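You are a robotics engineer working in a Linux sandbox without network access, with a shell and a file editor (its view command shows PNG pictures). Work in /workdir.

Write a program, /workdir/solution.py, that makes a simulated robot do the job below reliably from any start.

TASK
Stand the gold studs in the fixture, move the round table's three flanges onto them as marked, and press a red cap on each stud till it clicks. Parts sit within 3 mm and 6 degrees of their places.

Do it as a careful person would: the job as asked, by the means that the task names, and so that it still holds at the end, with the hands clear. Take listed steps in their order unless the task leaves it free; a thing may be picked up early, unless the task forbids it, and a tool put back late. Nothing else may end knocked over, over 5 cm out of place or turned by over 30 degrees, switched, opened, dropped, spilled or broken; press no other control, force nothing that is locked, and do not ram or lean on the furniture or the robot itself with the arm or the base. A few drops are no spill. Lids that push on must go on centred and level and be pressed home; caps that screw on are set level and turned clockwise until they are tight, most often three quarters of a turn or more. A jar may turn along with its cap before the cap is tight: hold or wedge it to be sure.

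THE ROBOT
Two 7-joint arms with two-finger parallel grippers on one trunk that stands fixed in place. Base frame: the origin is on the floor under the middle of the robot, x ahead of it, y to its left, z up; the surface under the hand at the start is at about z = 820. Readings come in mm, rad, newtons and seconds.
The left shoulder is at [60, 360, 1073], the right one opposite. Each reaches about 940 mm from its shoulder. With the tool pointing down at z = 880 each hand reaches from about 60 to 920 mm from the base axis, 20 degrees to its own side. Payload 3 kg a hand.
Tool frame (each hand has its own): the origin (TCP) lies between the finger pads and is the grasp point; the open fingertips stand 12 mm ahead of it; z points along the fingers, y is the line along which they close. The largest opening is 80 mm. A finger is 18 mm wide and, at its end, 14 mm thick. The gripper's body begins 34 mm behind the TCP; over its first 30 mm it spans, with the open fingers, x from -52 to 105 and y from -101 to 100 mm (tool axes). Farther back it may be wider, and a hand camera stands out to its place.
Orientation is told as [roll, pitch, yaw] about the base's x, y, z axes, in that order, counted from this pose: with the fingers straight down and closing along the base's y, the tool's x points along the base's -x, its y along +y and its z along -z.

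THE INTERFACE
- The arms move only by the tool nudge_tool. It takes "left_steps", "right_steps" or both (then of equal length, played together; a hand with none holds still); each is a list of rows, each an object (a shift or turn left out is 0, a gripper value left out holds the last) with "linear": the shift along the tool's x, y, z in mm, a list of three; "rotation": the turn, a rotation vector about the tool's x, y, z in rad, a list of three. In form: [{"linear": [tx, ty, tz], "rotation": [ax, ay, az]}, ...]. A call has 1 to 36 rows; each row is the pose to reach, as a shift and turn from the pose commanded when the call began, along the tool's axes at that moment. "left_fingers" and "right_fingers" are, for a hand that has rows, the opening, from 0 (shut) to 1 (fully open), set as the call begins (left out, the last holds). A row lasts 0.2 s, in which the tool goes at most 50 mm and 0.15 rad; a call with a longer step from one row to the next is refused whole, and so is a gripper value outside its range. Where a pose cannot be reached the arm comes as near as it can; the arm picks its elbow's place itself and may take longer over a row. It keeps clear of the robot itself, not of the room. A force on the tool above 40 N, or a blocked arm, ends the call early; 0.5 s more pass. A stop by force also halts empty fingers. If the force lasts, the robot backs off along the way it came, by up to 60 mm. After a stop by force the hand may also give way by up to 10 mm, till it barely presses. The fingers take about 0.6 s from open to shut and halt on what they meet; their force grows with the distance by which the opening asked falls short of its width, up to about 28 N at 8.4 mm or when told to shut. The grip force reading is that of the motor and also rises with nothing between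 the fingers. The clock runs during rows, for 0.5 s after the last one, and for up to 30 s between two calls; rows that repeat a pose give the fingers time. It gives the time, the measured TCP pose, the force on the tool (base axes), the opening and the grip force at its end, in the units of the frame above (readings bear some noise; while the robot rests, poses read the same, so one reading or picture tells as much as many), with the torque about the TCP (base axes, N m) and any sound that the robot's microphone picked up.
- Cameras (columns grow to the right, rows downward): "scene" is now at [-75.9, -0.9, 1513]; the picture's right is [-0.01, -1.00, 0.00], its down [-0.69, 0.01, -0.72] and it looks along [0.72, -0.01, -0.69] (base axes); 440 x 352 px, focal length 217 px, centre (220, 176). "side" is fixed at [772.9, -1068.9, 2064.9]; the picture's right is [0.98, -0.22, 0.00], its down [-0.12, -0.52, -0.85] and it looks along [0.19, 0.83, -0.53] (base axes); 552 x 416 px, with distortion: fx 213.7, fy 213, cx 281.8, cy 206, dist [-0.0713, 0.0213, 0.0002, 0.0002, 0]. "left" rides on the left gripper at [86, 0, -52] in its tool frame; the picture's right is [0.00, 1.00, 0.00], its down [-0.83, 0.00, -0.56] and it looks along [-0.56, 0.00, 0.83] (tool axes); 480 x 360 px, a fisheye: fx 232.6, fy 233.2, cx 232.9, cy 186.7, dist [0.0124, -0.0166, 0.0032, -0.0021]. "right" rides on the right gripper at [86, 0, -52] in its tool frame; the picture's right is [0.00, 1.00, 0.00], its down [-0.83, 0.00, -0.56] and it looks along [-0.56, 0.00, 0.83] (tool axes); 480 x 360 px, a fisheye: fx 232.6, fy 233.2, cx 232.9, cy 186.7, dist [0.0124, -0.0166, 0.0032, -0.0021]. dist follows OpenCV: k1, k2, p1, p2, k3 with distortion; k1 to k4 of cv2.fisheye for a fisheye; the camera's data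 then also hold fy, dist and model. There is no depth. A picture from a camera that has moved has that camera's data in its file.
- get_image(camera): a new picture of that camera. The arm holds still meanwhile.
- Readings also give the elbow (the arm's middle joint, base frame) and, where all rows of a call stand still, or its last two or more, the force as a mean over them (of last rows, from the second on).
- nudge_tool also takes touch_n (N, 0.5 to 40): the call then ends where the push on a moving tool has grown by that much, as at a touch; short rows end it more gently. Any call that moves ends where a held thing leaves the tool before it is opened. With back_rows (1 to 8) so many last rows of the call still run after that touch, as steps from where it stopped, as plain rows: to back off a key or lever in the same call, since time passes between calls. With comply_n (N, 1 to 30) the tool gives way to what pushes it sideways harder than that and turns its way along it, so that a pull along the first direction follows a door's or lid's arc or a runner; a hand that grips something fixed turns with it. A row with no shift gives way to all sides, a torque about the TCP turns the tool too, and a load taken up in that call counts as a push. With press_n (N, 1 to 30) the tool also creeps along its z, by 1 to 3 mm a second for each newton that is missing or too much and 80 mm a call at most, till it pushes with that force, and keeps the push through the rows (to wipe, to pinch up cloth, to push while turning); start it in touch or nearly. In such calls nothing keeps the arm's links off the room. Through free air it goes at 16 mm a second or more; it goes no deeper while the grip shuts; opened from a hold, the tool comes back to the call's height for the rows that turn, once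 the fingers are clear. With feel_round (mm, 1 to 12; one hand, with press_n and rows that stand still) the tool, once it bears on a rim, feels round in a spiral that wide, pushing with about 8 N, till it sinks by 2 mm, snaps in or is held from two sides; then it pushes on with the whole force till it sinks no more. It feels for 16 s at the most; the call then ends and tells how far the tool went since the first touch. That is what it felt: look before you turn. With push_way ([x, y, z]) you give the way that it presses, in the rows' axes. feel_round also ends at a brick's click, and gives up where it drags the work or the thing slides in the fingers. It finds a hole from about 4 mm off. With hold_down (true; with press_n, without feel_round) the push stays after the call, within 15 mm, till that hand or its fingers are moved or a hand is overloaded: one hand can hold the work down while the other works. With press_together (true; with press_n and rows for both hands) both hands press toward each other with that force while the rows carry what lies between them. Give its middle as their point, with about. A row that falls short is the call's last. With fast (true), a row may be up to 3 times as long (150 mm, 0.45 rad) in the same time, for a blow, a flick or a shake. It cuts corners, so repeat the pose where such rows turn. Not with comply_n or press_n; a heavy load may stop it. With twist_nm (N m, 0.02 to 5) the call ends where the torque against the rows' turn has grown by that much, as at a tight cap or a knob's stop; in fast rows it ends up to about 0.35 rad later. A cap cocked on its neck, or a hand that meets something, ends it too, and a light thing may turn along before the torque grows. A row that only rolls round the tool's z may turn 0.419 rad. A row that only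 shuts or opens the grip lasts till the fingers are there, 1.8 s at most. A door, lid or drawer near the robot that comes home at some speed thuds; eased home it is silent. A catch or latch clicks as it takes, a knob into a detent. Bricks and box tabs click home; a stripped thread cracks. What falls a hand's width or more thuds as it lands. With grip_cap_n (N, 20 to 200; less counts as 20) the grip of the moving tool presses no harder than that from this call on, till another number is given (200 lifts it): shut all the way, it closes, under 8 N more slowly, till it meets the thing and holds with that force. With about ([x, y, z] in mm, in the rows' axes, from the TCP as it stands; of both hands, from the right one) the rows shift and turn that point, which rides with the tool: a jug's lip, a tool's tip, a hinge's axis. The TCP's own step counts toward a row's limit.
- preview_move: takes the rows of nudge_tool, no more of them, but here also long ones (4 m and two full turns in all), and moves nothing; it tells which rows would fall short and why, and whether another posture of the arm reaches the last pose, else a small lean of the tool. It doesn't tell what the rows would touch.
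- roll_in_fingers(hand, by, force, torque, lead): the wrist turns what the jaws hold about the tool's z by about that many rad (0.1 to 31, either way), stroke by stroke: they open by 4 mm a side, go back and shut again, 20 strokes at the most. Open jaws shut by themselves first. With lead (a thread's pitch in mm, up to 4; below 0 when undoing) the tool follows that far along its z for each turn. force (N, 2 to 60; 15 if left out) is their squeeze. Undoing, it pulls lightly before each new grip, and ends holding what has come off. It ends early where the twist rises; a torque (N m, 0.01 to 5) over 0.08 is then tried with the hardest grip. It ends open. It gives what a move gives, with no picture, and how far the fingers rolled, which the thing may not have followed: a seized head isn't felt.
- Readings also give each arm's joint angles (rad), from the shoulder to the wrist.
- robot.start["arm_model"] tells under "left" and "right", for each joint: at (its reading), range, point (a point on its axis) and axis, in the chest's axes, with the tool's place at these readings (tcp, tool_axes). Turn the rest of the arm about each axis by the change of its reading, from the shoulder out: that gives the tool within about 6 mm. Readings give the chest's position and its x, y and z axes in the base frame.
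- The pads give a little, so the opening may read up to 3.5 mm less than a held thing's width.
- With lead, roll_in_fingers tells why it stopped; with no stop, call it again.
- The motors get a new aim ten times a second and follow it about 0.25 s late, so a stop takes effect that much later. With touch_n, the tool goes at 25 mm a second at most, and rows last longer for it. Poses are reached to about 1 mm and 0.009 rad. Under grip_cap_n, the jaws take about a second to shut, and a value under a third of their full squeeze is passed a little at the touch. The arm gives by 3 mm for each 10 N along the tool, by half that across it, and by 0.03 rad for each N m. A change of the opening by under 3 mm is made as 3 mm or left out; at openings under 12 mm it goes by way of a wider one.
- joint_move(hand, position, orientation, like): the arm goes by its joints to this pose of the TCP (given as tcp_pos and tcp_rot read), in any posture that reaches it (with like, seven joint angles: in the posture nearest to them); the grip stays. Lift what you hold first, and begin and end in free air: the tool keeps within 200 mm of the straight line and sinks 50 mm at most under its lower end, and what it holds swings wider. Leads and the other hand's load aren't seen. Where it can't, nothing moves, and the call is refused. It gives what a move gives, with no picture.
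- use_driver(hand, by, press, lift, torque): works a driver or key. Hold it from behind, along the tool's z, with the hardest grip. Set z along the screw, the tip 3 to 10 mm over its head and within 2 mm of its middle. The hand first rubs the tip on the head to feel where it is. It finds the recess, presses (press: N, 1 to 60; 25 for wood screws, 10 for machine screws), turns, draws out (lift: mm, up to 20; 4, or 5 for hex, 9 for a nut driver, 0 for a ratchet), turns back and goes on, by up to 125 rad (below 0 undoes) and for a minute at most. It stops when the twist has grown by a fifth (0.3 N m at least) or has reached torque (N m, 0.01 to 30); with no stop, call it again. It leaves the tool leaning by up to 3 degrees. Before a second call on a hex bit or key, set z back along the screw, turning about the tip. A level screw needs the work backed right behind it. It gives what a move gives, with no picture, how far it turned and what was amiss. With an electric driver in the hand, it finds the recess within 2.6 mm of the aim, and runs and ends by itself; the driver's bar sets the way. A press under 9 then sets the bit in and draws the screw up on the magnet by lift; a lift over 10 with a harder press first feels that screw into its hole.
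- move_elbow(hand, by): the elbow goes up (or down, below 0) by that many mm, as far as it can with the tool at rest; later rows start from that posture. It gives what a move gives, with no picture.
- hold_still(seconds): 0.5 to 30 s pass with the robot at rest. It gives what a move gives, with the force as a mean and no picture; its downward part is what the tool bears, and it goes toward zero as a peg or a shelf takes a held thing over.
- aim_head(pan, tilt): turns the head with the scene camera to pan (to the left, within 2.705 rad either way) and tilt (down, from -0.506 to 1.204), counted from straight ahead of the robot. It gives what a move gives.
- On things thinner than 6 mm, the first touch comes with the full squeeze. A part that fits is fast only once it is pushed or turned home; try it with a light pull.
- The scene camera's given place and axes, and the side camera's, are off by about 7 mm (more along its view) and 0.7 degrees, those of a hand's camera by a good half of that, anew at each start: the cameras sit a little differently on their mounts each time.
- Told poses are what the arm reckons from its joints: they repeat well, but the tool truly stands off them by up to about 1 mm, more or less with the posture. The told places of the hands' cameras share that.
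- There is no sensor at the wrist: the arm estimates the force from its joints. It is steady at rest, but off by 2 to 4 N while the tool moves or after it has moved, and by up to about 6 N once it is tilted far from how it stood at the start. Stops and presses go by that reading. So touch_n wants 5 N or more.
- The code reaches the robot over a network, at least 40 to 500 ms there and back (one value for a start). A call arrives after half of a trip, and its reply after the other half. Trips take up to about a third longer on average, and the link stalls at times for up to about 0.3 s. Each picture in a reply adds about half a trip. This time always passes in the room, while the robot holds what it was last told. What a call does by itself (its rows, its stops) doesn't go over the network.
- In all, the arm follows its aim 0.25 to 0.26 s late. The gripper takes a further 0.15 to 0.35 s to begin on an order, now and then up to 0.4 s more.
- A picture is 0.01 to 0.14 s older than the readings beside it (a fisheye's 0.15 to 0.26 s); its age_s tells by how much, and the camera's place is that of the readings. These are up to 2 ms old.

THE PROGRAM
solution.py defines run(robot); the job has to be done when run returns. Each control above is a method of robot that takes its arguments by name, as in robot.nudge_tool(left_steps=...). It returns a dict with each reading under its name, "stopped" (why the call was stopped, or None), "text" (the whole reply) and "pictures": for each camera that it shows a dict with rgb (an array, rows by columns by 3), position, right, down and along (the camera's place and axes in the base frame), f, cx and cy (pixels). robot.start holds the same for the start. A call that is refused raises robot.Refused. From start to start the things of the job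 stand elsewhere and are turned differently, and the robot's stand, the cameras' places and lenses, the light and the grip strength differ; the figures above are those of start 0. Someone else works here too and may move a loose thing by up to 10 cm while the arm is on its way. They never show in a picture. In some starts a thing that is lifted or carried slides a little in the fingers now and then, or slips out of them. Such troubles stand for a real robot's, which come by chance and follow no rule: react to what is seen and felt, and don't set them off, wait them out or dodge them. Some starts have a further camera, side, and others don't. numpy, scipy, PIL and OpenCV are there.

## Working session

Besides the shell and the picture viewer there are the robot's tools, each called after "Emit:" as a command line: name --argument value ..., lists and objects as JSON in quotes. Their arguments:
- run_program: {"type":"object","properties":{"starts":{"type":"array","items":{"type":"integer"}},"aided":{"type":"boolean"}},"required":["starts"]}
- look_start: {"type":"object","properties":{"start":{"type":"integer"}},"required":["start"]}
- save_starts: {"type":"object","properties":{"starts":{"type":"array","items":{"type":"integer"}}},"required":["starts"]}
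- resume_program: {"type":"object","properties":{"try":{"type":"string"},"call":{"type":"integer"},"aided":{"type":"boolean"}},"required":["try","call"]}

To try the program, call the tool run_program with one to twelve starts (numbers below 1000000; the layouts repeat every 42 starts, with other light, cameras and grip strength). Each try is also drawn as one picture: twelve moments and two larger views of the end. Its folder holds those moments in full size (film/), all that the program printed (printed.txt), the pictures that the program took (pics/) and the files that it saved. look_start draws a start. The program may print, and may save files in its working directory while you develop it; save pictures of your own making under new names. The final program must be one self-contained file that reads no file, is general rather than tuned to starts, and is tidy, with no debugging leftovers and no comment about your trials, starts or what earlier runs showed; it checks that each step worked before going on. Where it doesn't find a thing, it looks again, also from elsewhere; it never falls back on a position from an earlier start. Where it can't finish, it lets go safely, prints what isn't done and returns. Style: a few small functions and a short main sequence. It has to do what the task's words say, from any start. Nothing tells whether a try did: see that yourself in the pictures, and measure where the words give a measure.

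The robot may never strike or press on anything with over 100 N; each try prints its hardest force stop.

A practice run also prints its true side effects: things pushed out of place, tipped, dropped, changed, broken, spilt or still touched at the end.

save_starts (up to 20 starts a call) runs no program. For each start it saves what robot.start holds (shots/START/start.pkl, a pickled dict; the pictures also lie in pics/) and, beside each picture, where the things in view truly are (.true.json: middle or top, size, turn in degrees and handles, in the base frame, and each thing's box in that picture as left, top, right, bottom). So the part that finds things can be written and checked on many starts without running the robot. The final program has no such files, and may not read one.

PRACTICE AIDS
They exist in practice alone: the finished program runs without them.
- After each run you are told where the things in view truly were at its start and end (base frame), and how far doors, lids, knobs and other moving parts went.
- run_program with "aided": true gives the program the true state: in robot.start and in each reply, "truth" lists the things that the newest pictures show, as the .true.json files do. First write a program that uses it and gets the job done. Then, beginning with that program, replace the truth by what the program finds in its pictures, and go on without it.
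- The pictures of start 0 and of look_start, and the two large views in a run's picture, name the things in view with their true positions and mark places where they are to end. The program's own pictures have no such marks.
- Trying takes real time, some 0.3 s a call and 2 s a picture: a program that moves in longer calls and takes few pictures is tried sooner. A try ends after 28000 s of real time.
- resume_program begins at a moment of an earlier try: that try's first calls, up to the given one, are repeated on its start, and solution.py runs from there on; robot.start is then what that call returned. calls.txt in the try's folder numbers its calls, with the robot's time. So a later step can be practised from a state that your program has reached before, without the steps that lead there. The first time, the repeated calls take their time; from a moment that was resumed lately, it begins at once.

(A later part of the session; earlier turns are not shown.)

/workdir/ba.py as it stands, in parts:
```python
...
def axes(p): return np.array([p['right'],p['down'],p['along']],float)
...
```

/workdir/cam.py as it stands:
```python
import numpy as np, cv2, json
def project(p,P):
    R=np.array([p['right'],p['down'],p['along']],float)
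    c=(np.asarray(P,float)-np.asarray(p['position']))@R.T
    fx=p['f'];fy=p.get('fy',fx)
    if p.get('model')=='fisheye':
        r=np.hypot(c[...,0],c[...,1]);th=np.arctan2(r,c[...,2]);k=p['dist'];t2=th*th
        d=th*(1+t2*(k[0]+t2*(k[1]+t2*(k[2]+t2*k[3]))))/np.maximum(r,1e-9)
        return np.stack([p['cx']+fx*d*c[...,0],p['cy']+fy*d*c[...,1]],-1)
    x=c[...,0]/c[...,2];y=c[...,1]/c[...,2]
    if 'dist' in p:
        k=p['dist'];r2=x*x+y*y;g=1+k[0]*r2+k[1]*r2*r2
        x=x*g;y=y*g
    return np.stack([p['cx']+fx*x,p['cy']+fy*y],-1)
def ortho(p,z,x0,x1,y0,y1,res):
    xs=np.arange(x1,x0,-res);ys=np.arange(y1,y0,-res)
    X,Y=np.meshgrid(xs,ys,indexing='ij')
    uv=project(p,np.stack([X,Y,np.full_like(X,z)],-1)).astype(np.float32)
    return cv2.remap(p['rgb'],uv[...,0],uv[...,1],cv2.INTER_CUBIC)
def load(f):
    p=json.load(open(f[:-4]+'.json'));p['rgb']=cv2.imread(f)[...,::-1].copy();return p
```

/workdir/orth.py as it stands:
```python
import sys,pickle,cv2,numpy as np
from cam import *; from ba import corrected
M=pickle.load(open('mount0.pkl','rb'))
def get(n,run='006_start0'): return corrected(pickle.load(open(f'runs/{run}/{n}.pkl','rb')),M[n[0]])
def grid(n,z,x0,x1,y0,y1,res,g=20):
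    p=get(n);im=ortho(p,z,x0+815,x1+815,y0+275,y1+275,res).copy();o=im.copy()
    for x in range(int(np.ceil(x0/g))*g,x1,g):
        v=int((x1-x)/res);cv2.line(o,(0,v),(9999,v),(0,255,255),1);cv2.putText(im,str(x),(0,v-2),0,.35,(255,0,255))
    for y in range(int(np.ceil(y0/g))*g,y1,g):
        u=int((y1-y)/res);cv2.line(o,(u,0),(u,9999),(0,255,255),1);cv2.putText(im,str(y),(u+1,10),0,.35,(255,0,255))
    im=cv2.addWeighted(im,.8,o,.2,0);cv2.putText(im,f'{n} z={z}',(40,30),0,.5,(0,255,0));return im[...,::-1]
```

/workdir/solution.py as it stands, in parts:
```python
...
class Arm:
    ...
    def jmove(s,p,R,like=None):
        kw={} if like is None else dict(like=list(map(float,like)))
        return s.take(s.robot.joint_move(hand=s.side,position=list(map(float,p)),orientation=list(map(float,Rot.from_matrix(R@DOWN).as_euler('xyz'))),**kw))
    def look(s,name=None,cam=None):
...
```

```bash
cd /workdir; python - <<'E'
from orth import *
a=grid('l03',824,-300,-200,-180,230,0.25,10)
b=grid('r01',828,-300,-180,-520,-320,0.25,10)
c=grid('r02',860,-235,-105,-320,-180,0.25,10)
W=max(a.shape[1],b.shape[1]+c.shape[1])
h=max(b.shape[0],c.shape[0])
pad=lambda i,h,w:cv2.copyMakeBorder(i,0,h-i.shape[0],0,w-i.shape[1],0)
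cv2.imwrite('v/m1.png',np.vstack([pad(a,a.shape[0],W),pad(np.hstack([pad(b,h,b.shape[1]),pad(c,h,c.shape[1])]),h,W)]))
E
```

```text
(no output)
```

View /workdir/v/m1.png

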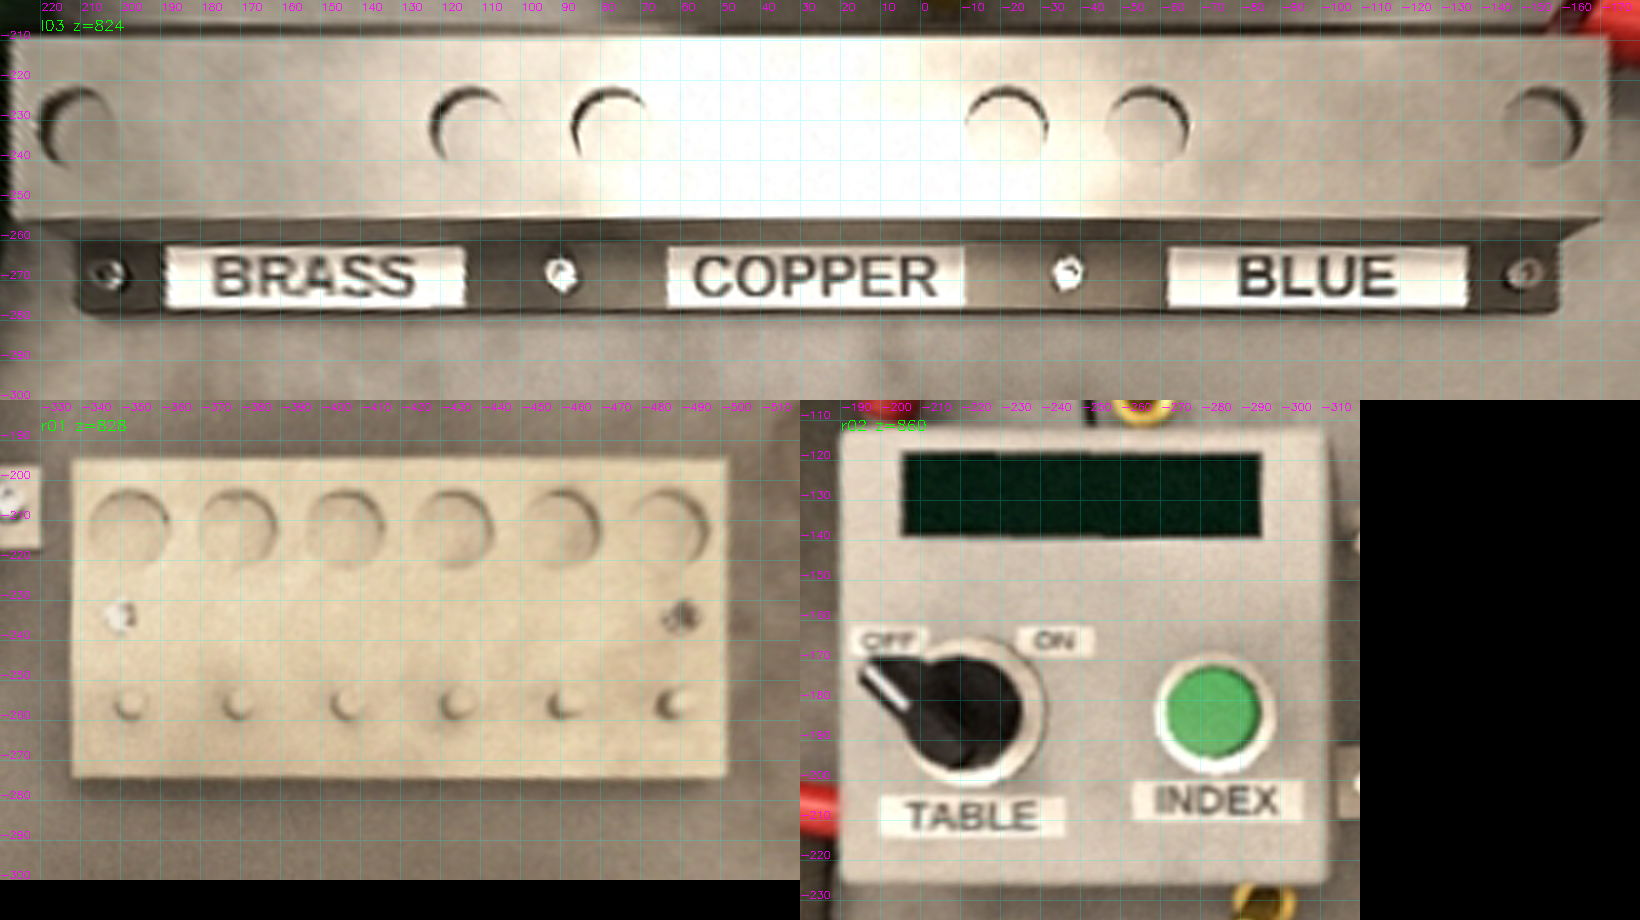

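```bash
mkdir -p /workdir/src; cd /workdir/src; cat > a_geom.py <<'E'
"""Studded flanges: stand the studs in the fixture, lay the flanges on them, cap the studs.

Lengths are in mm, angles in degrees. A hand's pose is [x, y, z, yaw, pitch]: at pitch 0 the fingers point down
and the hand's camera looks along the yaw; a positive pitch lifts the camera. The fingers always close level.
"""
from itertools import product

import cv2
import numpy as np
from numpy.linalg import norm
from scipy.spatial.transform import Rotation

BENCH, BAR_TOP, TABLE_TOP, TABLE_RADIUS = 820.0, 836.0, 888.0, 190.0
UP = np.array([0.0, 0.0, 1.0])
CAMERA = np.array([86.0, 0.0, -52.0])


class Trouble(Exception):
    """A step has not worked."""


# ---------------------------------------------------------------- geometry

def wrap(angle):
    return (angle + 180) % 360 - 180


def unit(vectors):
    return vectors / np.maximum(norm(vectors, axis=-1, keepdims=True), 1e-9)


def heading(yaw):
    yaw = np.radians(yaw)
    return np.stack([np.cos(yaw), np.sin(yaw), np.zeros_like(yaw)], -1)


def bearing(vector):
    return np.degrees(np.arctan2(vector[..., 1], vector[..., 0]))


def spin(yaw):
    return np.stack([heading(yaw), heading(yaw + 90), UP], -1)


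def pose_at(point, yaw, pitch=0.0):
    return np.array([*point, yaw, pitch], float)


def shifted(pose, shift):
    return pose + [*shift, 0, 0]


def tool_axes(poses):
    """The tool's x, y and z axes, as columns."""
    ahead, pitch = heading(poses[..., 3]), np.radians(poses[..., 4:5])
    return np.stack([UP * np.sin(pitch) - ahead * np.cos(pitch), heading(poses[..., 3] + 90),
                     -UP * np.cos(pitch) - ahead * np.sin(pitch)], -1)


def placed(points, poses):
    """Points that ride with the tool, in the base frame, for one pose or many."""
    return points @ np.swapaxes(tool_axes(poses), -1, -2) + poses[..., None, :3]


def between(start, end, step, turn):
    """Evenly spaced poses after start, up to end."""
    count = max(norm(end[:3] - start[:3]) / step, norm(end[3:] - start[3:]) / turn, 1)
    return np.linspace(start, end, int(np.ceil(count)) + 1)[1:]


def block(x0, x1, y0, y1, top, bottom=700):
    """An upright prism: middle x and y, half sizes, yaw, rounding, bottom, top."""
    return [(x0 + x1) / 2, (y0 + y1) / 2, (x1 - x0) / 2, (y1 - y0) / 2, 0, 0, bottom, top]


def post(x, y, radius, top, bottom=700):
    return [x, y, 0, 0, 0, radius, bottom, top]


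def gap(points, prisms, within=30):
    """The distance from each point to the nearest prism: negative inside, and at most `within`."""
    shape, points = points.shape[:-1], points.reshape(-1, 3).astype(np.float32)
    nearest = np.full(len(points), within, np.float32)
    x, y, z = np.ascontiguousarray(points.T)
    low, high = points.min(0) - within, points.max(0) + within
    for px, py, hx, hy, yaw, radius, bottom, top in np.asarray(prisms, np.float32):
        cos, sin = np.cos(np.radians(yaw)), np.sin(np.radians(yaw))
        wide, deep = abs(cos) * hx + abs(sin) * hy + radius, abs(sin) * hx + abs(cos) * hy + radius
        if top < low[2] or px + wide < low[0] or px - wide > high[0] or py + deep < low[1] or py - deep > high[1]:
            continue
        near = np.flatnonzero((z < top + within) & (abs(x - px) < wide + within) & (abs(y - py) < deep + within))
        dx, dy = x[near] - px, y[near] - py
        u, v = abs(dx * cos + dy * sin) - hx, abs(dy * cos - dx * sin) - hy
        side = np.hypot(np.maximum(u, 0), np.maximum(v, 0)) + np.minimum(np.maximum(u, v), 0) - radius
        over = np.maximum(bottom - z[near], z[near] - top)
        distance = np.hypot(np.maximum(side, 0), np.maximum(over, 0)) + np.minimum(np.maximum(side, over), 0)
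        nearest[near] = np.minimum(nearest[near], distance)
    return nearest.reshape(shape)


def in_sight(points, eye, prisms):
    """Which of the points no prism hides from the eye."""
    lines = points[:, None] + unit(eye - points)[:, None] * np.arange(4, 200, 5)[:, None]
    return gap(lines, prisms, 1).min(1) > -1


def box_skin(xs, ys, zs, spacing):
    """Points all over a box."""
    grid = np.array(list(product(*(np.linspace(a, b, int(np.ceil((b - a) / spacing)) + 1) for a, b in (xs, ys, zs)))))
    return grid[((grid == grid.min(0)) | (grid == grid.max(0))).any(1)]


def ring(radius, count=24):
    return radius * heading(np.arange(count) * 360 / count)


def finger_skin():
    """The finger on the +y side, with the hand shut."""
    slices = []
    for z in (12.5, 8, 3, -3, -8, -13, -18, -23, -29):
        half = np.interp(-z, [3, 29], [9, 10.5])
        slices.append(box_skin((-half, half), (0, np.interp(-z, [3, 23], [14, 25])), (z, z), 6.5))
    return np.vstack(slices)


FINGER = finger_skin()
HAND_BODY = np.vstack([
    box_skin((-21, 21), (-101, 101), (-34, -34), 8.5), box_skin((-23, 23), (-102, 102), (-46, -46), 12),
    box_skin((-30, 30), (-102, 102), (-100, -60), 20), box_skin((-52, -30), (-14, 14), (-75, -45), 10),
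    box_skin((30, 70), (-12, 12), (-80, -58), 12), box_skin((76, 106), (-16, 16), (-85, -48), 11),
    ring(48) - 110 * UP, ring(55) - 150 * UP, ring(145) - 207 * UP])


def hand_skin(opening):
    finger = FINGER + [0, opening / 2, 0]
    return np.vstack([finger, finger * [1, -1, 1], HAND_BODY])

E
cat > b_arm.py <<'E'

# ---------------------------------------------------------------- arms

class Arm:
    """One arm with its hand and camera."""

    def __init__(self, robot, side):
        self.robot, self.side, self.sign = robot, side, 1 if side == "left" else -1
        self.shoulder = np.array([60.0, 360.0 * self.sign, 1073.0])
        self.rest = pose_at([400, 480 * self.sign, 1080], 0)
        self.mount = np.zeros(6)
        self.opening, self.load = 80.0, np.zeros((0, 3))
        self.note(robot.start, self.rest)

    def note(self, reply, expected):
        """Takes the readings; the yaw is counted on, so that it tells how far the wrist is wound."""
        self.axes = Rotation.from_euler("xyz", reply[self.side + "_tcp_rot"]).as_matrix() * [-1, 1, -1]
        yaw = expected[3] + wrap(bearing(self.axes[:, 1]) - 90 - expected[3])
        pitch = np.degrees(np.arctan2(self.axes[2, 0], -self.axes[2, 2]))
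        self.pose = pose_at(reply[self.side + "_tcp_pos"], yaw, pitch)
        self.width, self.joints = reply[self.side + "_grip_width"], reply[self.side + "_joint angles"]
        return reply

    def rows(self, poses):
        turns = Rotation.from_matrix(self.axes.T @ tool_axes(poses)).as_rotvec()
        shifts = (poses[:, :3] - self.pose[:3]) @ self.axes
        return {self.side + "_steps": [{"linear": s.tolist(), "rotation": t.tolist()} for s, t in zip(shifts, turns)]}

    def nudge(self, poses, **options):
        reply = self.robot.nudge_tool(**self.rows(poses), **options)
        return self.note(reply, (self.pose + poses[-1]) / 2)

    def move(self, goal, step=40.0, opening=None, **options):
        """Goes straight to the goal; raises Trouble if it is stopped or falls short."""
        if opening is not None:
            self.opening, options[self.side + "_fingers"] = opening, opening / 80
        while True:
            poses = between(self.pose, goal, step, 7.5)
            aim = poses[:22][-1]
            reply = self.nudge(poses[:22], **options)
            if reply["stopped"] or norm(self.pose[:3] - aim[:3]) > 6 or norm(self.pose[3:] - aim[3:]) > 3:
                raise Trouble(f"the {self.side} hand did not get there ({reply['stopped'] or 'out of reach'})")
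            if len(poses) <= 22:
                return reply

    def settle(self, goal, tolerance=0.7):
        """Goes to the goal and corrects what is left over."""
        for _ in range(4):
            self.move(goal, 20)
            if norm(self.pose[:3] - goal[:3]) < tolerance and norm(self.pose[3:] - goal[3:]) < 0.6:
                return

    def feel(self, goal, step=3.0, force=7):
        """Goes slowly toward the goal; tells whether it touched something on the way."""
        return bool(self.nudge(between(self.pose, goal, max(step, norm(goal[:3] - self.pose[:3]) / 30), 3),
                               touch_n=force)["stopped"])

    def fingers(self, opening, **options):
        self.move(self.pose, opening=opening, **options)

    def can_follow(self, path):
        poses = np.vstack([between(a, b, 600, 50) for a, b in zip([self.pose, *path], path)])
        try:
            return "every row is in reach" in self.robot.preview_move(**self.rows(poses))["text"]
        except self.robot.Refused:
            return False

    def strain(self, poses):
        """How awkward poses are for this arm: 0 is easy, and from 100 on they are out of reach."""
        offset = poses[..., :3] - 207 * tool_axes(poses)[..., 2] - self.shoulder
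        twist = self.sign * (poses[..., 3] - bearing(offset)) + 45
        outward = -np.sum(tool_axes(poses)[..., :2, 2] * unit(offset[..., :2]), -1)
        reach = norm(offset, axis=-1) - 25 * outward
        return (np.maximum(reach - 760, 0) * 2 + np.maximum(380 - reach, 0) * 0.3
                + np.maximum(abs(twist) - 135, 0) * 3)

    def look(self):
        return View(self.robot.get_image(camera=self.side)["pictures"][self.side], self)

E
cat > c_view.py <<'E'

# ---------------------------------------------------------------- pictures

class View:
    """A picture from a hand's fisheye camera."""

    def __init__(self, picture, arm):
        self.told_eye = np.array(picture["position"], float)
        self.told_axes = np.array([picture["right"], picture["down"], picture["along"]], float)
        self.focal, self.middle = np.array([picture["f"], picture["fy"]]), np.array([picture["cx"], picture["cy"]])
        self.lens = np.r_[picture["dist"][::-1], 1]
        self.remount(arm.mount)
        self.free = np.zeros(picture["rgb"].shape[:2], np.uint8)
        cv2.circle(self.free, tuple(map(int, self.middle)), int(1.06 * picture["f"]), 1, -1)
        finger = FINGER + [0, arm.width / 2, 0]
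        for piece in (finger, finger * [1, -1, 1]):
            for pair in zip(np.unique(piece[:, 2]), np.unique(piece[:, 2])[1:]):
                pixels = self.project(piece[np.isin(piece[:, 2], pair)] @ arm.axes.T + arm.pose[:3])
                cv2.fillConvexPoly(self.free, cv2.convexHull(pixels.astype(np.int32)), 0)
        palm = self.project(box_skin((21, 21), (-150, 150), (-37, -37), 10) @ arm.axes.T + arm.pose[:3])
        cv2.fillPoly(self.free, [np.vstack([palm, palm[::-1] + [0, 200]]).astype(np.int32)], 0)
        self.free = cv2.erode(self.free, np.ones((5, 5), np.uint8), borderValue=0) > 0
        self.rgb = picture["rgb"]
        self.maps = {}

    def remount(self, mount):
        """Corrects the camera's told place by a shift and a turn in its own axes."""
        self.eye = self.told_eye + mount[:3] @ self.told_axes
        self.axes = Rotation.from_rotvec(mount[3:]).as_matrix().T @ self.told_axes

    def project(self, points):
        local = (points - self.eye) @ self.axes.T
        aside = np.maximum(np.hypot(local[..., 0], local[..., 1]), 1e-9)
        angle = np.minimum(np.arctan2(aside, local[..., 2]), 1.5)
        return self.middle + self.focal * local[..., :2] * (angle * np.polyval(self.lens, angle ** 2) / aside)[..., None]

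    def rays(self, pixels):
        flat = (pixels - self.middle) / self.focal
        angle = bent = norm(flat, axis=-1, keepdims=True)
        for _ in range(5):
            angle = bent / np.polyval(self.lens, angle ** 2)
        return np.concatenate([unit(flat) * np.sin(angle), np.cos(angle)], -1) @ self.axes

    def map(self, colour):
        """How much of the colour each pixel has; not a number where the hand or the lens's rim is in the way."""
        if colour not in self.maps:
            self.maps[colour] = np.where(self.free, colour_map(self.rgb, self.free, colour), np.nan).astype(np.float32)
        return self.maps[colour]

    def sample(self, colour, points):
        pixels = self.project(points).astype(np.float32)
        flat = pixels.reshape(len(pixels), -1, 2)
        return cv2.remap(self.map(colour), flat, None, cv2.INTER_LINEAR, borderValue=np.nan).reshape(pixels.shape[:-1])

    def edge_shifts(self, colour, points, normals, reach):
        """For outline points: how far along their normals the colour falls most steeply, and by how much it falls."""
        pixel = norm(points - self.eye, axis=1) / self.focal[0]
        steps = np.arange(-reach - 1.5, reach + 1.6, 0.5)
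        profile = self.sample(colour, points[:, None] + (pixel[:, None] * steps)[..., None] * normals[:, None])
        falls = np.nan_to_num(profile[:, :-4] - profile[:, 4:])
        best = 1 + np.argmax(falls[:, 1:-1] * (1 - 0.4 * (steps[3:-3] / reach) ** 2), 1)
        before, fall, after = (falls[np.arange(len(best)), best + k] for k in (-1, 0, 1))
        fraction = np.clip((after - before) / (2 * np.maximum(2 * fall - before - after, 1e-6)), -1, 1)
        whole = np.isfinite(profile).all(1)
        return (steps[best + 2] + 0.5 * fraction) * pixel, np.where(whole, fall, np.nan), pixel


def colour_map(rgb, free, colour):
    smooth = cv2.GaussianBlur(rgb.astype(np.float32), (0, 0), 0.6)
    if colour in ("light", "dark"):
        return smooth.mean(2) / np.median(smooth[free]) * (1 if colour == "light" else -1)


def robust_step(rows, shifts, weights, stiffness, offset):
    """Least squares that lets outliers go; each unknown is also tied, by its stiffness, to where it began."""
    step = np.zeros(rows.shape[1])
    for scale in (4, 2, 1, 1):
        trust = weights / (1 + ((rows @ step - shifts) / scale) ** 2)
        step = np.linalg.solve((rows.T * trust) @ rows + np.diag(stiffness), (rows.T * trust) @ shifts - stiffness * offset)
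    return step

E
cat > d_station.py <<'E'

# ---------------------------------------------------------------- the station, measured from the round table's axis

FIXTURE_X, SEATS_Y = -240.0, (150.0, 25.0, -100.0)
LANDMARKS = [("light", -276.8, -261.6, y - 37.5, y + 37.5, 824.2) for y in SEATS_Y] + [
    ("dark", -139.0, -118.0, -295.0, -205.0, 860.5), ("light", -274.5, -194.5, -502.0, -338.0, 828.0)]
FURNITURE = [
    block(-2000, 2000, -2000, 2000, BENCH),
    post(0, 0, TABLE_RADIUS, TABLE_TOP, 876), post(0, 0, 72, 876), block(-90, 90, -90, 90, 830),
    block(-278, -205, -161, 211, 824), block(-261, -219, -161, 211, BAR_TOP),
    block(-227, -113, -310, -188, 860), post(-184, -223, 17, 885), post(-174, -205, 8, 885), post(-184, -284, 13, 872),
    post(-105, -405, 45, 870), block(-275, -195, -502, -337, 828), block(-15, 200, -470, -280, 890),
]


class Station:
    """Where the station stands."""

    def __init__(self, origin, yaw):
        self.origin, self.yaw = origin, yaw

    def point(self, *local):
        return self.origin + np.stack(np.broadcast_arrays(*local), -1) @ spin(self.yaw).T

    def local(self, points):
        return (points - self.origin) @ spin(self.yaw)

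    def prisms(self):
        prisms = np.array(FURNITURE, float)
        prisms[:, :2] = self.point(prisms[:, 0], prisms[:, 1], 0)[:, :2]
        prisms[:, 4] += self.yaw
        return prisms


def spot_fixture(view):
    """Finds the fixture's row of white labels in a picture: the match's score, and the station."""
    xs, ys = np.arange(250, 900, 2.0), np.arange(-350, 850, 2.0)
    grid = np.stack(np.broadcast_arrays(xs[:, None], ys, 824.0), -1)
    across, along = np.meshgrid(np.arange(-286, -259, 2.0), np.arange(-161, 212, 2.0), indexing="ij")
    label = abs(along[..., None] - SEATS_Y).min(-1) < 37.5
    pattern = np.where(across < -278, 0.45, label).astype(np.float32)
    best = (0, None)
    for yaw in range(-10, 11):
        plan = np.log(0.2 + np.nan_to_num(view.sample("light", grid @ spin(yaw).T), nan=1)).astype(np.float32)
        plan[::2, ::2] += 0.02
        _, score, _, (column, row) = cv2.minMaxLoc(cv2.matchTemplate(plan, pattern, cv2.TM_CCOEFF_NORMED))
        if score > best[0]:
            best = score, Station(spin(yaw) @ [xs[row] + 286, ys[column] + 161, 0], yaw)
    return best


def landmark_edges(station, landmark, eye):
    """Points on a landmark's four sides that the eye can see, with their normals."""
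    x0, x1, y0, y1, z = landmark[1:]
    corners = station.point(np.array([x0, x1, x1, x0]), np.array([y0, y0, y1, y1]), z)
    points, normals = [], []
    for a, b in zip(corners, np.roll(corners, -1, 0)):
        points.append(np.linspace(a, b, int(norm(b - a) / 8) + 8)[2:-2])
        normals.append(unit(np.cross(b - a, eye - points[-1])))
    points, normals = np.vstack(points), np.vstack(normals)
    seen = in_sight(points + UP, eye, station.prisms()) & (norm(points - eye, axis=1) < 380)
    return points[seen], normals[seen]


def calibrate(arm, views, station, settled):
    """Fits the camera's mount, and the station's place unless that is settled, to the landmarks' edges.

    Tells how many edge points agree, and which share of all they are."""
    stiffness = np.array([0.1, 0.1, 0.1, 2e4, 2e4, 2e4] + [1e9 if settled else 1e-3] * 3)
    for reach in (12, 9, 6, 4, 3, 2, 2):
        found = []
        for view, landmark in product(views, LANDMARKS):
            points, normals = landmark_edges(station, landmark, view.eye)
            if len(points):
                shifts, falls, pixel = view.edge_shifts(landmark[0], points, normals, reach)
                rows = np.c_[-normals @ view.axes.T, -np.cross(points - view.eye, normals) @ view.axes.T,
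                             normals[:, :2], np.radians(np.cross(points - station.origin, normals)[:, 2]), shifts]
                found.append(np.c_[rows / pixel[:, None], np.clip(falls / 0.3, 0, 1)][np.isfinite(falls)])
        found = np.vstack(found)
        step = robust_step(found[:, :9], found[:, 9], found[:, 10], stiffness, np.r_[arm.mount, 0, 0, 0])
        arm.mount = arm.mount + step[:6]
        station.origin, station.yaw = station.origin + [*step[6:8], 0], station.yaw + step[8]
        for view in views:
            view.remount(arm.mount)
    agree = (abs(found[:, 9]) < 1) & (found[:, 10] > 0.3)
    return agree.sum(), agree.mean()

E
cd ..; cat > build.py <<'E'
import sys,glob
# build.py [tail.py ...] -> solution.py ; also lib.py (no tail) for offline use
src=''.join(open(f).read() for f in sorted(glob.glob('/workdir/src/[a-z]_*.py'))).rstrip()+'\n'
open('/workdir/lib.py','w').write(src)
open('/workdir/solution.py','w').write(src+''.join('\n\n'+open(f).read() for f in sys.argv[1:]))
E
python build.py; cat > t_spot.py <<'E'
from lib import *
import pickle,json,time
C=json.load(open('centres.json'))
class Rb: pass
for s in range(46):
    r=Rb(); r.start=pickle.load(open(f'shots/{s}/start.pkl','rb')); a=Arm(r,'left'); v=View(r.start['pictures']['left'],a)
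    t=time.time(); sc,st=spot_fixture(v); print(s,round(sc,2),(st.origin[:2]-C[str(s%42)]).round(1),st.yaw,a.pose.round(),round(time.time()-t,1))
E
python t_spot.py
```

```text
0 0.75 [1. 2.] 0 [ 597.  305. 1152.   -0.   -0.] 0.5
1 0.61 [-3.  2.] 0 [ 642.  186. 1132.    0.    0.] 0.4
2 0.77 [ 5. -2.] 0 [ 547.  260. 1124.    0.   -0.] 0.4
3 0.73 [-5. -4.] 0 [ 568.  242. 1140.    0.    0.] 0.4
4 0.67 [-9.  4.] 0 [ 592.  354. 1120.    0.   -0.] 0.4
5 0.78 [-1.  0.] 0 [ 482.  190. 1180.    0.   -0.] 0.4
6 0.72 [-1. -6.] 0 [ 501.  208. 1177.    0.   -0.] 0.4
7 0.74 [-1.  0.] 0 [ 583.  318. 1079.   -0.    0.] 0.4
8 0.69 [-3.  2.] 0 [ 632.  129. 1102.    0.   -0.] 0.4
9 0.68 [-9.  4.] 0 [ 470.  317. 1093.    0.   -0.] 0.4
10 0.55 [ -44.7 -411.3] 3 [ 525.  296. 1167.    0.   -0.] 0.4
11 0.61 [-5.  2.] 0 [ 514.   20. 1177.    0.   -0.] 0.4
12 0.74 [ 1. -2.] 0 [ 537.  300. 1116.    0.   -0.] 0.4
13 0.6 [-1.  0.] 0 [ 586.  252. 1108.    0.   -0.] 0.4
14 0.66 [ 1. -4.] 0 [ 482.  223. 1074.    0.    0.] 0.4
15 0.73 [-9.  8.] 0 [ 439.  542. 1175.   -0.    0.] 0.4
16 0.81 [-5. -2.] 0 [ 662.  182. 1163.    0.   -0.] 0.4
17 0.65 [3. 2.] 0 [ 600.  247. 1140.    0.   -0.] 0.4
18 0.67 [-5.  0.] 0 [ 586.  128. 1116.    0.   -0.] 0.4
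19 0.6 [-3. -4.] 0 [ 647.  249. 1124.    0.    0.] 0.5
20 0.57 [-1. -4.] 0 [ 436.  299. 1159.    0.   -0.] 0.4
21 0.64 [ 3.8 -8.2] -1 [ 579.  253. 1105.   -0.   -0.] 0.4
22 0.63 [-3.  4.] 0 [ 463.  229. 1146.   -0.   -0.] 0.4
23 0.77 [-2.2 -7.9] -1 [ 481.  292. 1082.   -0.    0.] 0.4
24 0.61 [-5. -2.] 0 [ 635.  237. 1072.    0.   -0.] 0.4
25 0.57 [1. 0.] 0 [ 470.  357. 1126.    0.   -0.] 0.4
26 0.58 [-9.4 -8.9] -1 [ 484.  302. 1150.    0.   -0.] 0.4
27 0.7 [ 1. -6.] 0 [ 584.  297. 1080.    0.   -0.] 0.4
28 0.75 [1. 2.] 0 [ 534.  116. 1170.    0.   -0.] 0.5
29 0.73 [-9. -2.] 0 [ 477.  324. 1145.    0.   -0.] 0.4
30 0.66 [-9.  0.] 0 [ 483.  180. 1170.    0.   -0.] 0.4
31 0.67 [-7.  0.] 0 [ 471.  295. 1142.    0.    0.] 0.5
32 0.72 [ 9. -2.] 0 [ 537.  178. 1112.    0.   -0.] 0.4
33 0.67 [-7. -2.] 0 [ 535.  284. 1137.   -0.    0.] 0.5
34 0.5 [374.6 281.7] 3 [ 640.  224. 1145.    0.   -0.] 0.5
35 0.75 [ 7. -4.] 0 [ 521.  290. 1142.    0.   -0.] 0.5
36 0.74 [1. 0.] 0 [ 602.  131. 1141.    0.    0.] 0.5
37 0.74 [-3.  -3.9] -1 [ 496.  270. 1077.    0.   -0.] 0.5
38 0.62 [-3. -4.] 0 [ 484.  304. 1112.    0.   -0.] 0.5
39 0.66 [1. 4.] 0 [ 555.  217. 1152.    0.   -0.] 0.5
40 0.73 [-1.  2.] 0 [ 534.  271. 1138.    0.   -0.] 0.5
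41 0.65 [-3.  0.] 0 [ 485.  362. 1077.    0.   -0.] 0.5
42 0.68 [-8.2 -6. ] -1 [ 466.  238. 1165.    0.   -0.] 0.5
43 0.7 [-1.  4.] 0 [ 621.  288. 1136.    0.   -0.] 0.5
44 0.7 [-9.  0.] 0 [ 436.  295. 1114.   -0.    0.] 0.4
45 0.72 [-1. -6.] 0 [ 521.  294. 1086.    0.   -0.] 0.5
```

```bash
cd /workdir; python - <<'E'
import re
s=open('src/d_station.py').read()
a=s.index('def spot_fixture'); b=s.index('def landmark_edges')
s=s[:a]+'''def spot_station(view):
    """Searches a picture for the landmarks together: the best match's score, and the station that it gives."""
    best = (0, None)
    for yaw in range(-12, 13, 2):
        score = 0
        for colour, x0, x1, y0, y1, z in LANDMARKS:
            pattern = np.pad(np.ones((round((x1 - x0) / 2.5), round((y1 - y0) / 2.5)), np.float32), [(2, 2), (5, 5)])
            xs = 500 + (x0 + x1) / 2 + 2.5 * (np.arange(240 + len(pattern)) - (len(pattern) - 1) / 2)
            ys = -250 + (y0 + y1) / 2 + 2.5 * (np.arange(380 + len(pattern.T)) - (len(pattern.T) - 1) / 2)
            plan = np.nan_to_num(abs(view.sample(colour, Station(np.zeros(3), yaw).point(xs[:, None], ys, z))), nan=1)
            plan[::2, ::2] += 0.1
            score = score + cv2.matchTemplate(plan, pattern, cv2.TM_CCOEFF_NORMED) * (1 if colour == "light" else -1)
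        row, column = np.unravel_index(score.argmax(), score.shape)
        if score.max() / len(LANDMARKS) > best[0]:
            best = score.max() / len(LANDMARKS), Station(spin(yaw) @ [500 + 2.5 * row, -250 + 2.5 * column, 0], yaw)
    return best


'''+s[b:]
open('src/d_station.py','w').write(s)
E
python build.py; sed -i 's/spot_fixture/spot_station/' t_spot.py; python t_spot.py | awk '{printf "%s | ", $0} NR%2==0 {print ""}'
```

```text
0 0.76 [0.  2.5] 0 [ 597.  305. 1152.   -0.   -0.] 0.8 | 1 0.49 [-5.   2.5] 0 [ 642.  186. 1132.    0.    0.] 0.8 | 
2 0.75 [2.5 0. ] 0 [ 547.  260. 1124.    0.   -0.] 0.9 | 3 0.48 [-7.5 -2.5] 0 [ 568.  242. 1140.    0.    0.] 0.9 | 
4 0.69 [-10.   5.] 0 [ 592.  354. 1120.    0.   -0.] 0.8 | 5 0.79 [ 0.  -2.5] 0 [ 482.  190. 1180.    0.   -0.] 0.9 | 
6 0.78 [-2.5 -5. ] 0 [ 501.  208. 1177.    0.   -0.] 0.9 | 7 0.69 [0. 0.] 0 [ 583.  318. 1079.   -0.    0.] 0.9 | 
8 0.5 [-5.   2.5] 0 [ 632.  129. 1102.    0.   -0.] 0.8 | 9 0.69 [-7.5  5. ] 0 [ 470.  317. 1093.    0.   -0.] 0.8 | 
10 0.76 [ -2.5 -10. ] 0 [ 525.  296. 1167.    0.   -0.] 0.9 | 11 0.74 [-5.  0.] 0 [ 514.   20. 1177.    0.   -0.] 0.9 | 
12 0.61 [0. 0.] 0 [ 537.  300. 1116.    0.   -0.] 0.8 | 13 0.66 [0. 0.] 0 [ 586.  252. 1108.    0.   -0.] 0.9 | 
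14 0.66 [ 0.  -2.5] 0 [ 482.  223. 1074.    0.    0.] 0.9 | 15 0.46 [-10.  10.] 0 [ 439.  542. 1175.   -0.    0.] 0.8 | 
16 0.74 [-5.  -2.5] 0 [ 662.  182. 1163.    0.   -0.] 0.9 | 17 0.55 [-2.5  2.5] 0 [ 600.  247. 1140.    0.   -0.] 1.0 | 
18 0.64 [-5.  0.] 0 [ 586.  128. 1116.    0.   -0.] 0.9 | 19 0.51 [-5.  -2.5] 0 [ 647.  249. 1124.    0.    0.] 0.8 | 
20 0.75 [ 0. -5.] 0 [ 436.  299. 1159.    0.   -0.] 0.9 | 21 0.59 [2.5 0. ] 0 [ 579.  253. 1105.   -0.   -0.] 0.9 | 
22 0.73 [-2.5  0. ] 0 [ 463.  229. 1146.   -0.   -0.] 0.9 | 23 0.68 [-2.5 -2.5] 0 [ 481.  292. 1082.   -0.    0.] 0.9 | 
24 0.39 [-5.  -2.5] 0 [ 635.  237. 1072.    0.   -0.] 0.8 | 25 0.72 [0. 0.] 0 [ 470.  357. 1126.    0.   -0.] 0.9 | 
26 0.7 [-7.5 -5. ] 0 [ 484.  302. 1150.    0.   -0.] 0.9 | 27 0.56 [ 0.  -7.5] 0 [ 584.  297. 1080.    0.   -0.] 0.8 | 
28 0.72 [0. 0.] 0 [ 534.  116. 1170.    0.   -0.] 0.9 | 29 0.71 [-10.   0.] 0 [ 477.  324. 1145.    0.   -0.] 0.9 | 
30 0.66 [-10.    2.5] 0 [ 483.  180. 1170.    0.   -0.] 0.9 | 31 0.68 [-7.5  2.5] 0 [ 471.  295. 1142.    0.    0.] 0.8 | 
32 0.6 [7.5 0. ] 0 [ 537.  178. 1112.    0.   -0.] 0.9 | 33 0.75 [-7.5 -2.5] 0 [ 535.  284. 1137.   -0.    0.] 0.9 | 
34 0.33 [385.3  90.5] -10 [ 640.  224. 1145.    0.   -0.] 0.9 | 35 0.78 [ 5.  -2.5] 0 [ 521.  290. 1142.    0.   -0.] 0.9 | 
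36 0.67 [-2.5  0. ] 0 [ 602.  131. 1141.    0.    0.] 0.9 | 37 0.71 [-2.5  2.5] 0 [ 496.  270. 1077.    0.   -0.] 0.9 | 
38 0.67 [-2.5 -2.5] 0 [ 484.  304. 1112.    0.   -0.] 0.9 | 39 0.74 [-2.5  2.5] 0 [ 555.  217. 1152.    0.   -0.] 0.9 | 
40 0.71 [-2.5  2.5] 0 [ 534.  271. 1138.    0.   -0.] 0.9 | 41 0.68 [-2.5  0. ] 0 [ 485.  362. 1077.    0.   -0.] 0.9 | 
42 0.77 [-7.5 -2.5] 0 [ 466.  238. 1165.    0.   -0.] 0.8 | 43 0.52 [-5.  5.] 0 [ 621.  288. 1136.    0.   -0.] 0.9 | 
44 0.67 [-10.   0.] 0 [ 436.  295. 1114.   -0.    0.] 0.9 | 45 0.51 [-2.5 -7.5] 0 [ 521.  294. 1086.    0.   -0.] 0.9 | 
```

```bash
cd /workdir; cat > src/f_cell.py <<'E'

# ---------------------------------------------------------------- moving about and looking

def viewpoint(target, yaw, elevation, distance):
    """The pose from which the camera sees the target, looking along the yaw and down at the elevation."""
    eye = target + distance * (UP * np.sin(np.radians(elevation)) - heading(yaw) * np.cos(np.radians(elevation)))
    pose = pose_at(eye, yaw, min(0, elevation - 38))
    return shifted(pose, -tool_axes(pose) @ CAMERA)


class Cell:
    """The robot, and what it knows of its surroundings."""

    def __init__(self, robot):
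        self.robot, self.left, self.right = robot, Arm(robot, "left"), Arm(robot, "right")
        self.station, self.parts = None, []

    def obstacles(self, *ignored):
        if self.station is None:
            return np.array([block(-2000, 2000, -2000, 2000, BENCH + 100)])
        return np.vstack([self.station.prisms()] + [part.prisms() for part in self.parts if part not in ignored])

    def route(self, arm, start, goal):
        """The lowest way between two poses, each free from above, that keeps the hand and its load clear."""
        skin, prisms = np.vstack([hand_skin(arm.opening), arm.load]), self.obstacles()
        ways = [[start, goal]] + [[pose_at([*start[:2], z], *start[3:]), pose_at([*goal[:2], z], *goal[3:])]
                                  for z in max(start[2], goal[2]) + np.arange(0, 220, 15)]
        for first, last in ways:
            if gap(placed(skin, between(first, last, 14, 7)), prisms, 10).min() > 9:
                corners = [start, first, last, goal]
                return [b for a, b in zip(corners, corners[1:]) if norm(a - b) > 0.1] or [goal]
        raise Trouble("there is no free way")

    def park(self, arm):
        """Puts the hand up out of the way, with the arm in its easy posture."""
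        if norm(arm.pose - arm.rest) > 10:
            if arm.pose[2] < 1000:
                arm.nudge(between(arm.pose, pose_at([*arm.pose[:2], 1010], *arm.pose[3:]), 40, 7))
            like = [-0.35, -0.6, 0, 2.55, 0, 1.15, -0.35]
            arm.note(self.robot.joint_move(hand=arm.side, position=arm.rest[:3].tolist(), orientation=[0, 0, 0], like=like),
                     arm.rest)

    def try_travel(self, arm, goal, onward=()):
        """Goes to the goal if the arm can get there, and from there along the onward poses."""
        self.park(self.right if arm is self.left else self.left)
        path = self.route(arm, arm.pose, goal)
        if not arm.can_follow([*path, *onward]):
            return False
        for pose in path:
            arm.move(pose)
        return True

    def look_at(self, arm, target, yaw, elevation, distance):
        """A picture of the target, or None if the hand cannot be put there."""
        pose = viewpoint(target, yaw, elevation, distance)
        if arm.strain(pose) < 100 and gap(placed(hand_skin(80), pose), self.obstacles()).min() > 8:
            if self.try_travel(arm, pose):
                return arm.look()
        return None

E
cat > dev.py <<'E'
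# ---- dev hooks
import pickle, time
np.set_printoptions(precision=1, suppress=True, linewidth=200)
REC=[]; T0=time.time(); STATE={'t':0,'truth':[]}
def _look(self):
    r=self.robot.get_image(camera=self.side); pic=r['pictures'][self.side]
    STATE['truth']=r.get('truth',[])
    REC.append(dict(pic=dict(pic),side=self.side,pose=self.pose.copy(),axes=self.axes.copy(),width=self.width,mount=self.mount.copy(),truth=r.get('truth'),joints=self.joints))
    pickle.dump(REC[-1],open('view%03d.pkl'%(len(REC)-1),'wb'))
    v=View(pic,self); v.n=len(REC)-1; v.truth=r.get('truth'); return v
Arm.look=_look
_note=Arm.note
def _note2(self,reply,expected):
    STATE['t']=reply.get('time_s',STATE['t']); return _note(self,reply,expected)
Arm.note=_note2
def log(*a): print('[%4.0f|%4.0f|v%d]'%(STATE['t'],time.time()-T0,len(REC)),*a,flush=True)
E
cat > t_survey.py <<'E'
def run(robot):
    c=Cell(robot); L,R=c.left,c.right
    c.park(R); L.move(pose_at([480,180,1150],0)); v=L.look(); score,c.station=spot_station(v); log(score,c.station.origin,c.station.yaw); S=c.station
    views=[v]
    for x,y,yaw,el,d in [(-220,0,0,70,220),(-230,-130,-90,55,230),(-120,0,-170,85,260),(-250,40,75,55,230),(-40,0,0,70,280)]:
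        v=c.look_at(L,S.point(x,y,830),yaw,el,d); log(x,y,yaw,v is not None,np.array(L.joints))
        if v: views.append(v)
    log(calibrate(L,views,S,False),L.mount[:3],np.degrees(L.mount[3:]),S.origin,S.yaw)
    for b in (178,198,214):
        v=c.look_at(L,S.point(*(150*heading(b))[:2],830),b-180,30,215); log(b,v is not None,np.array(L.joints))
    views=[]
    for x,y,yaw,el,d in [(-240,-270,0,65,220),(-130,-270,90,75,230),(-110,-330,175,72,220),(-160,-520,175,72,220),(-240,-500,0,65,220),(-170,-420,-70,65,230)]:
        v=c.look_at(R,S.point(x,y,830),yaw,el,d); log(x,y,yaw,v is not None,np.array(R.joints))
        if v: views.append(v)
    log(calibrate(R,views,S,True),R.mount[:3],np.degrees(R.mount[3:]))
    for x,y,yaw,el,d in [(-180,-940,0,70,190),(-180,-940,-70,60,190)]:
        v=c.look_at(R,S.point(x,y,830),yaw,el,d); log(x,y,yaw,v is not None,np.array(R.joints))
    c.park(R)
E
python build.py dev.py t_survey.py
```

```text
(no output)
```

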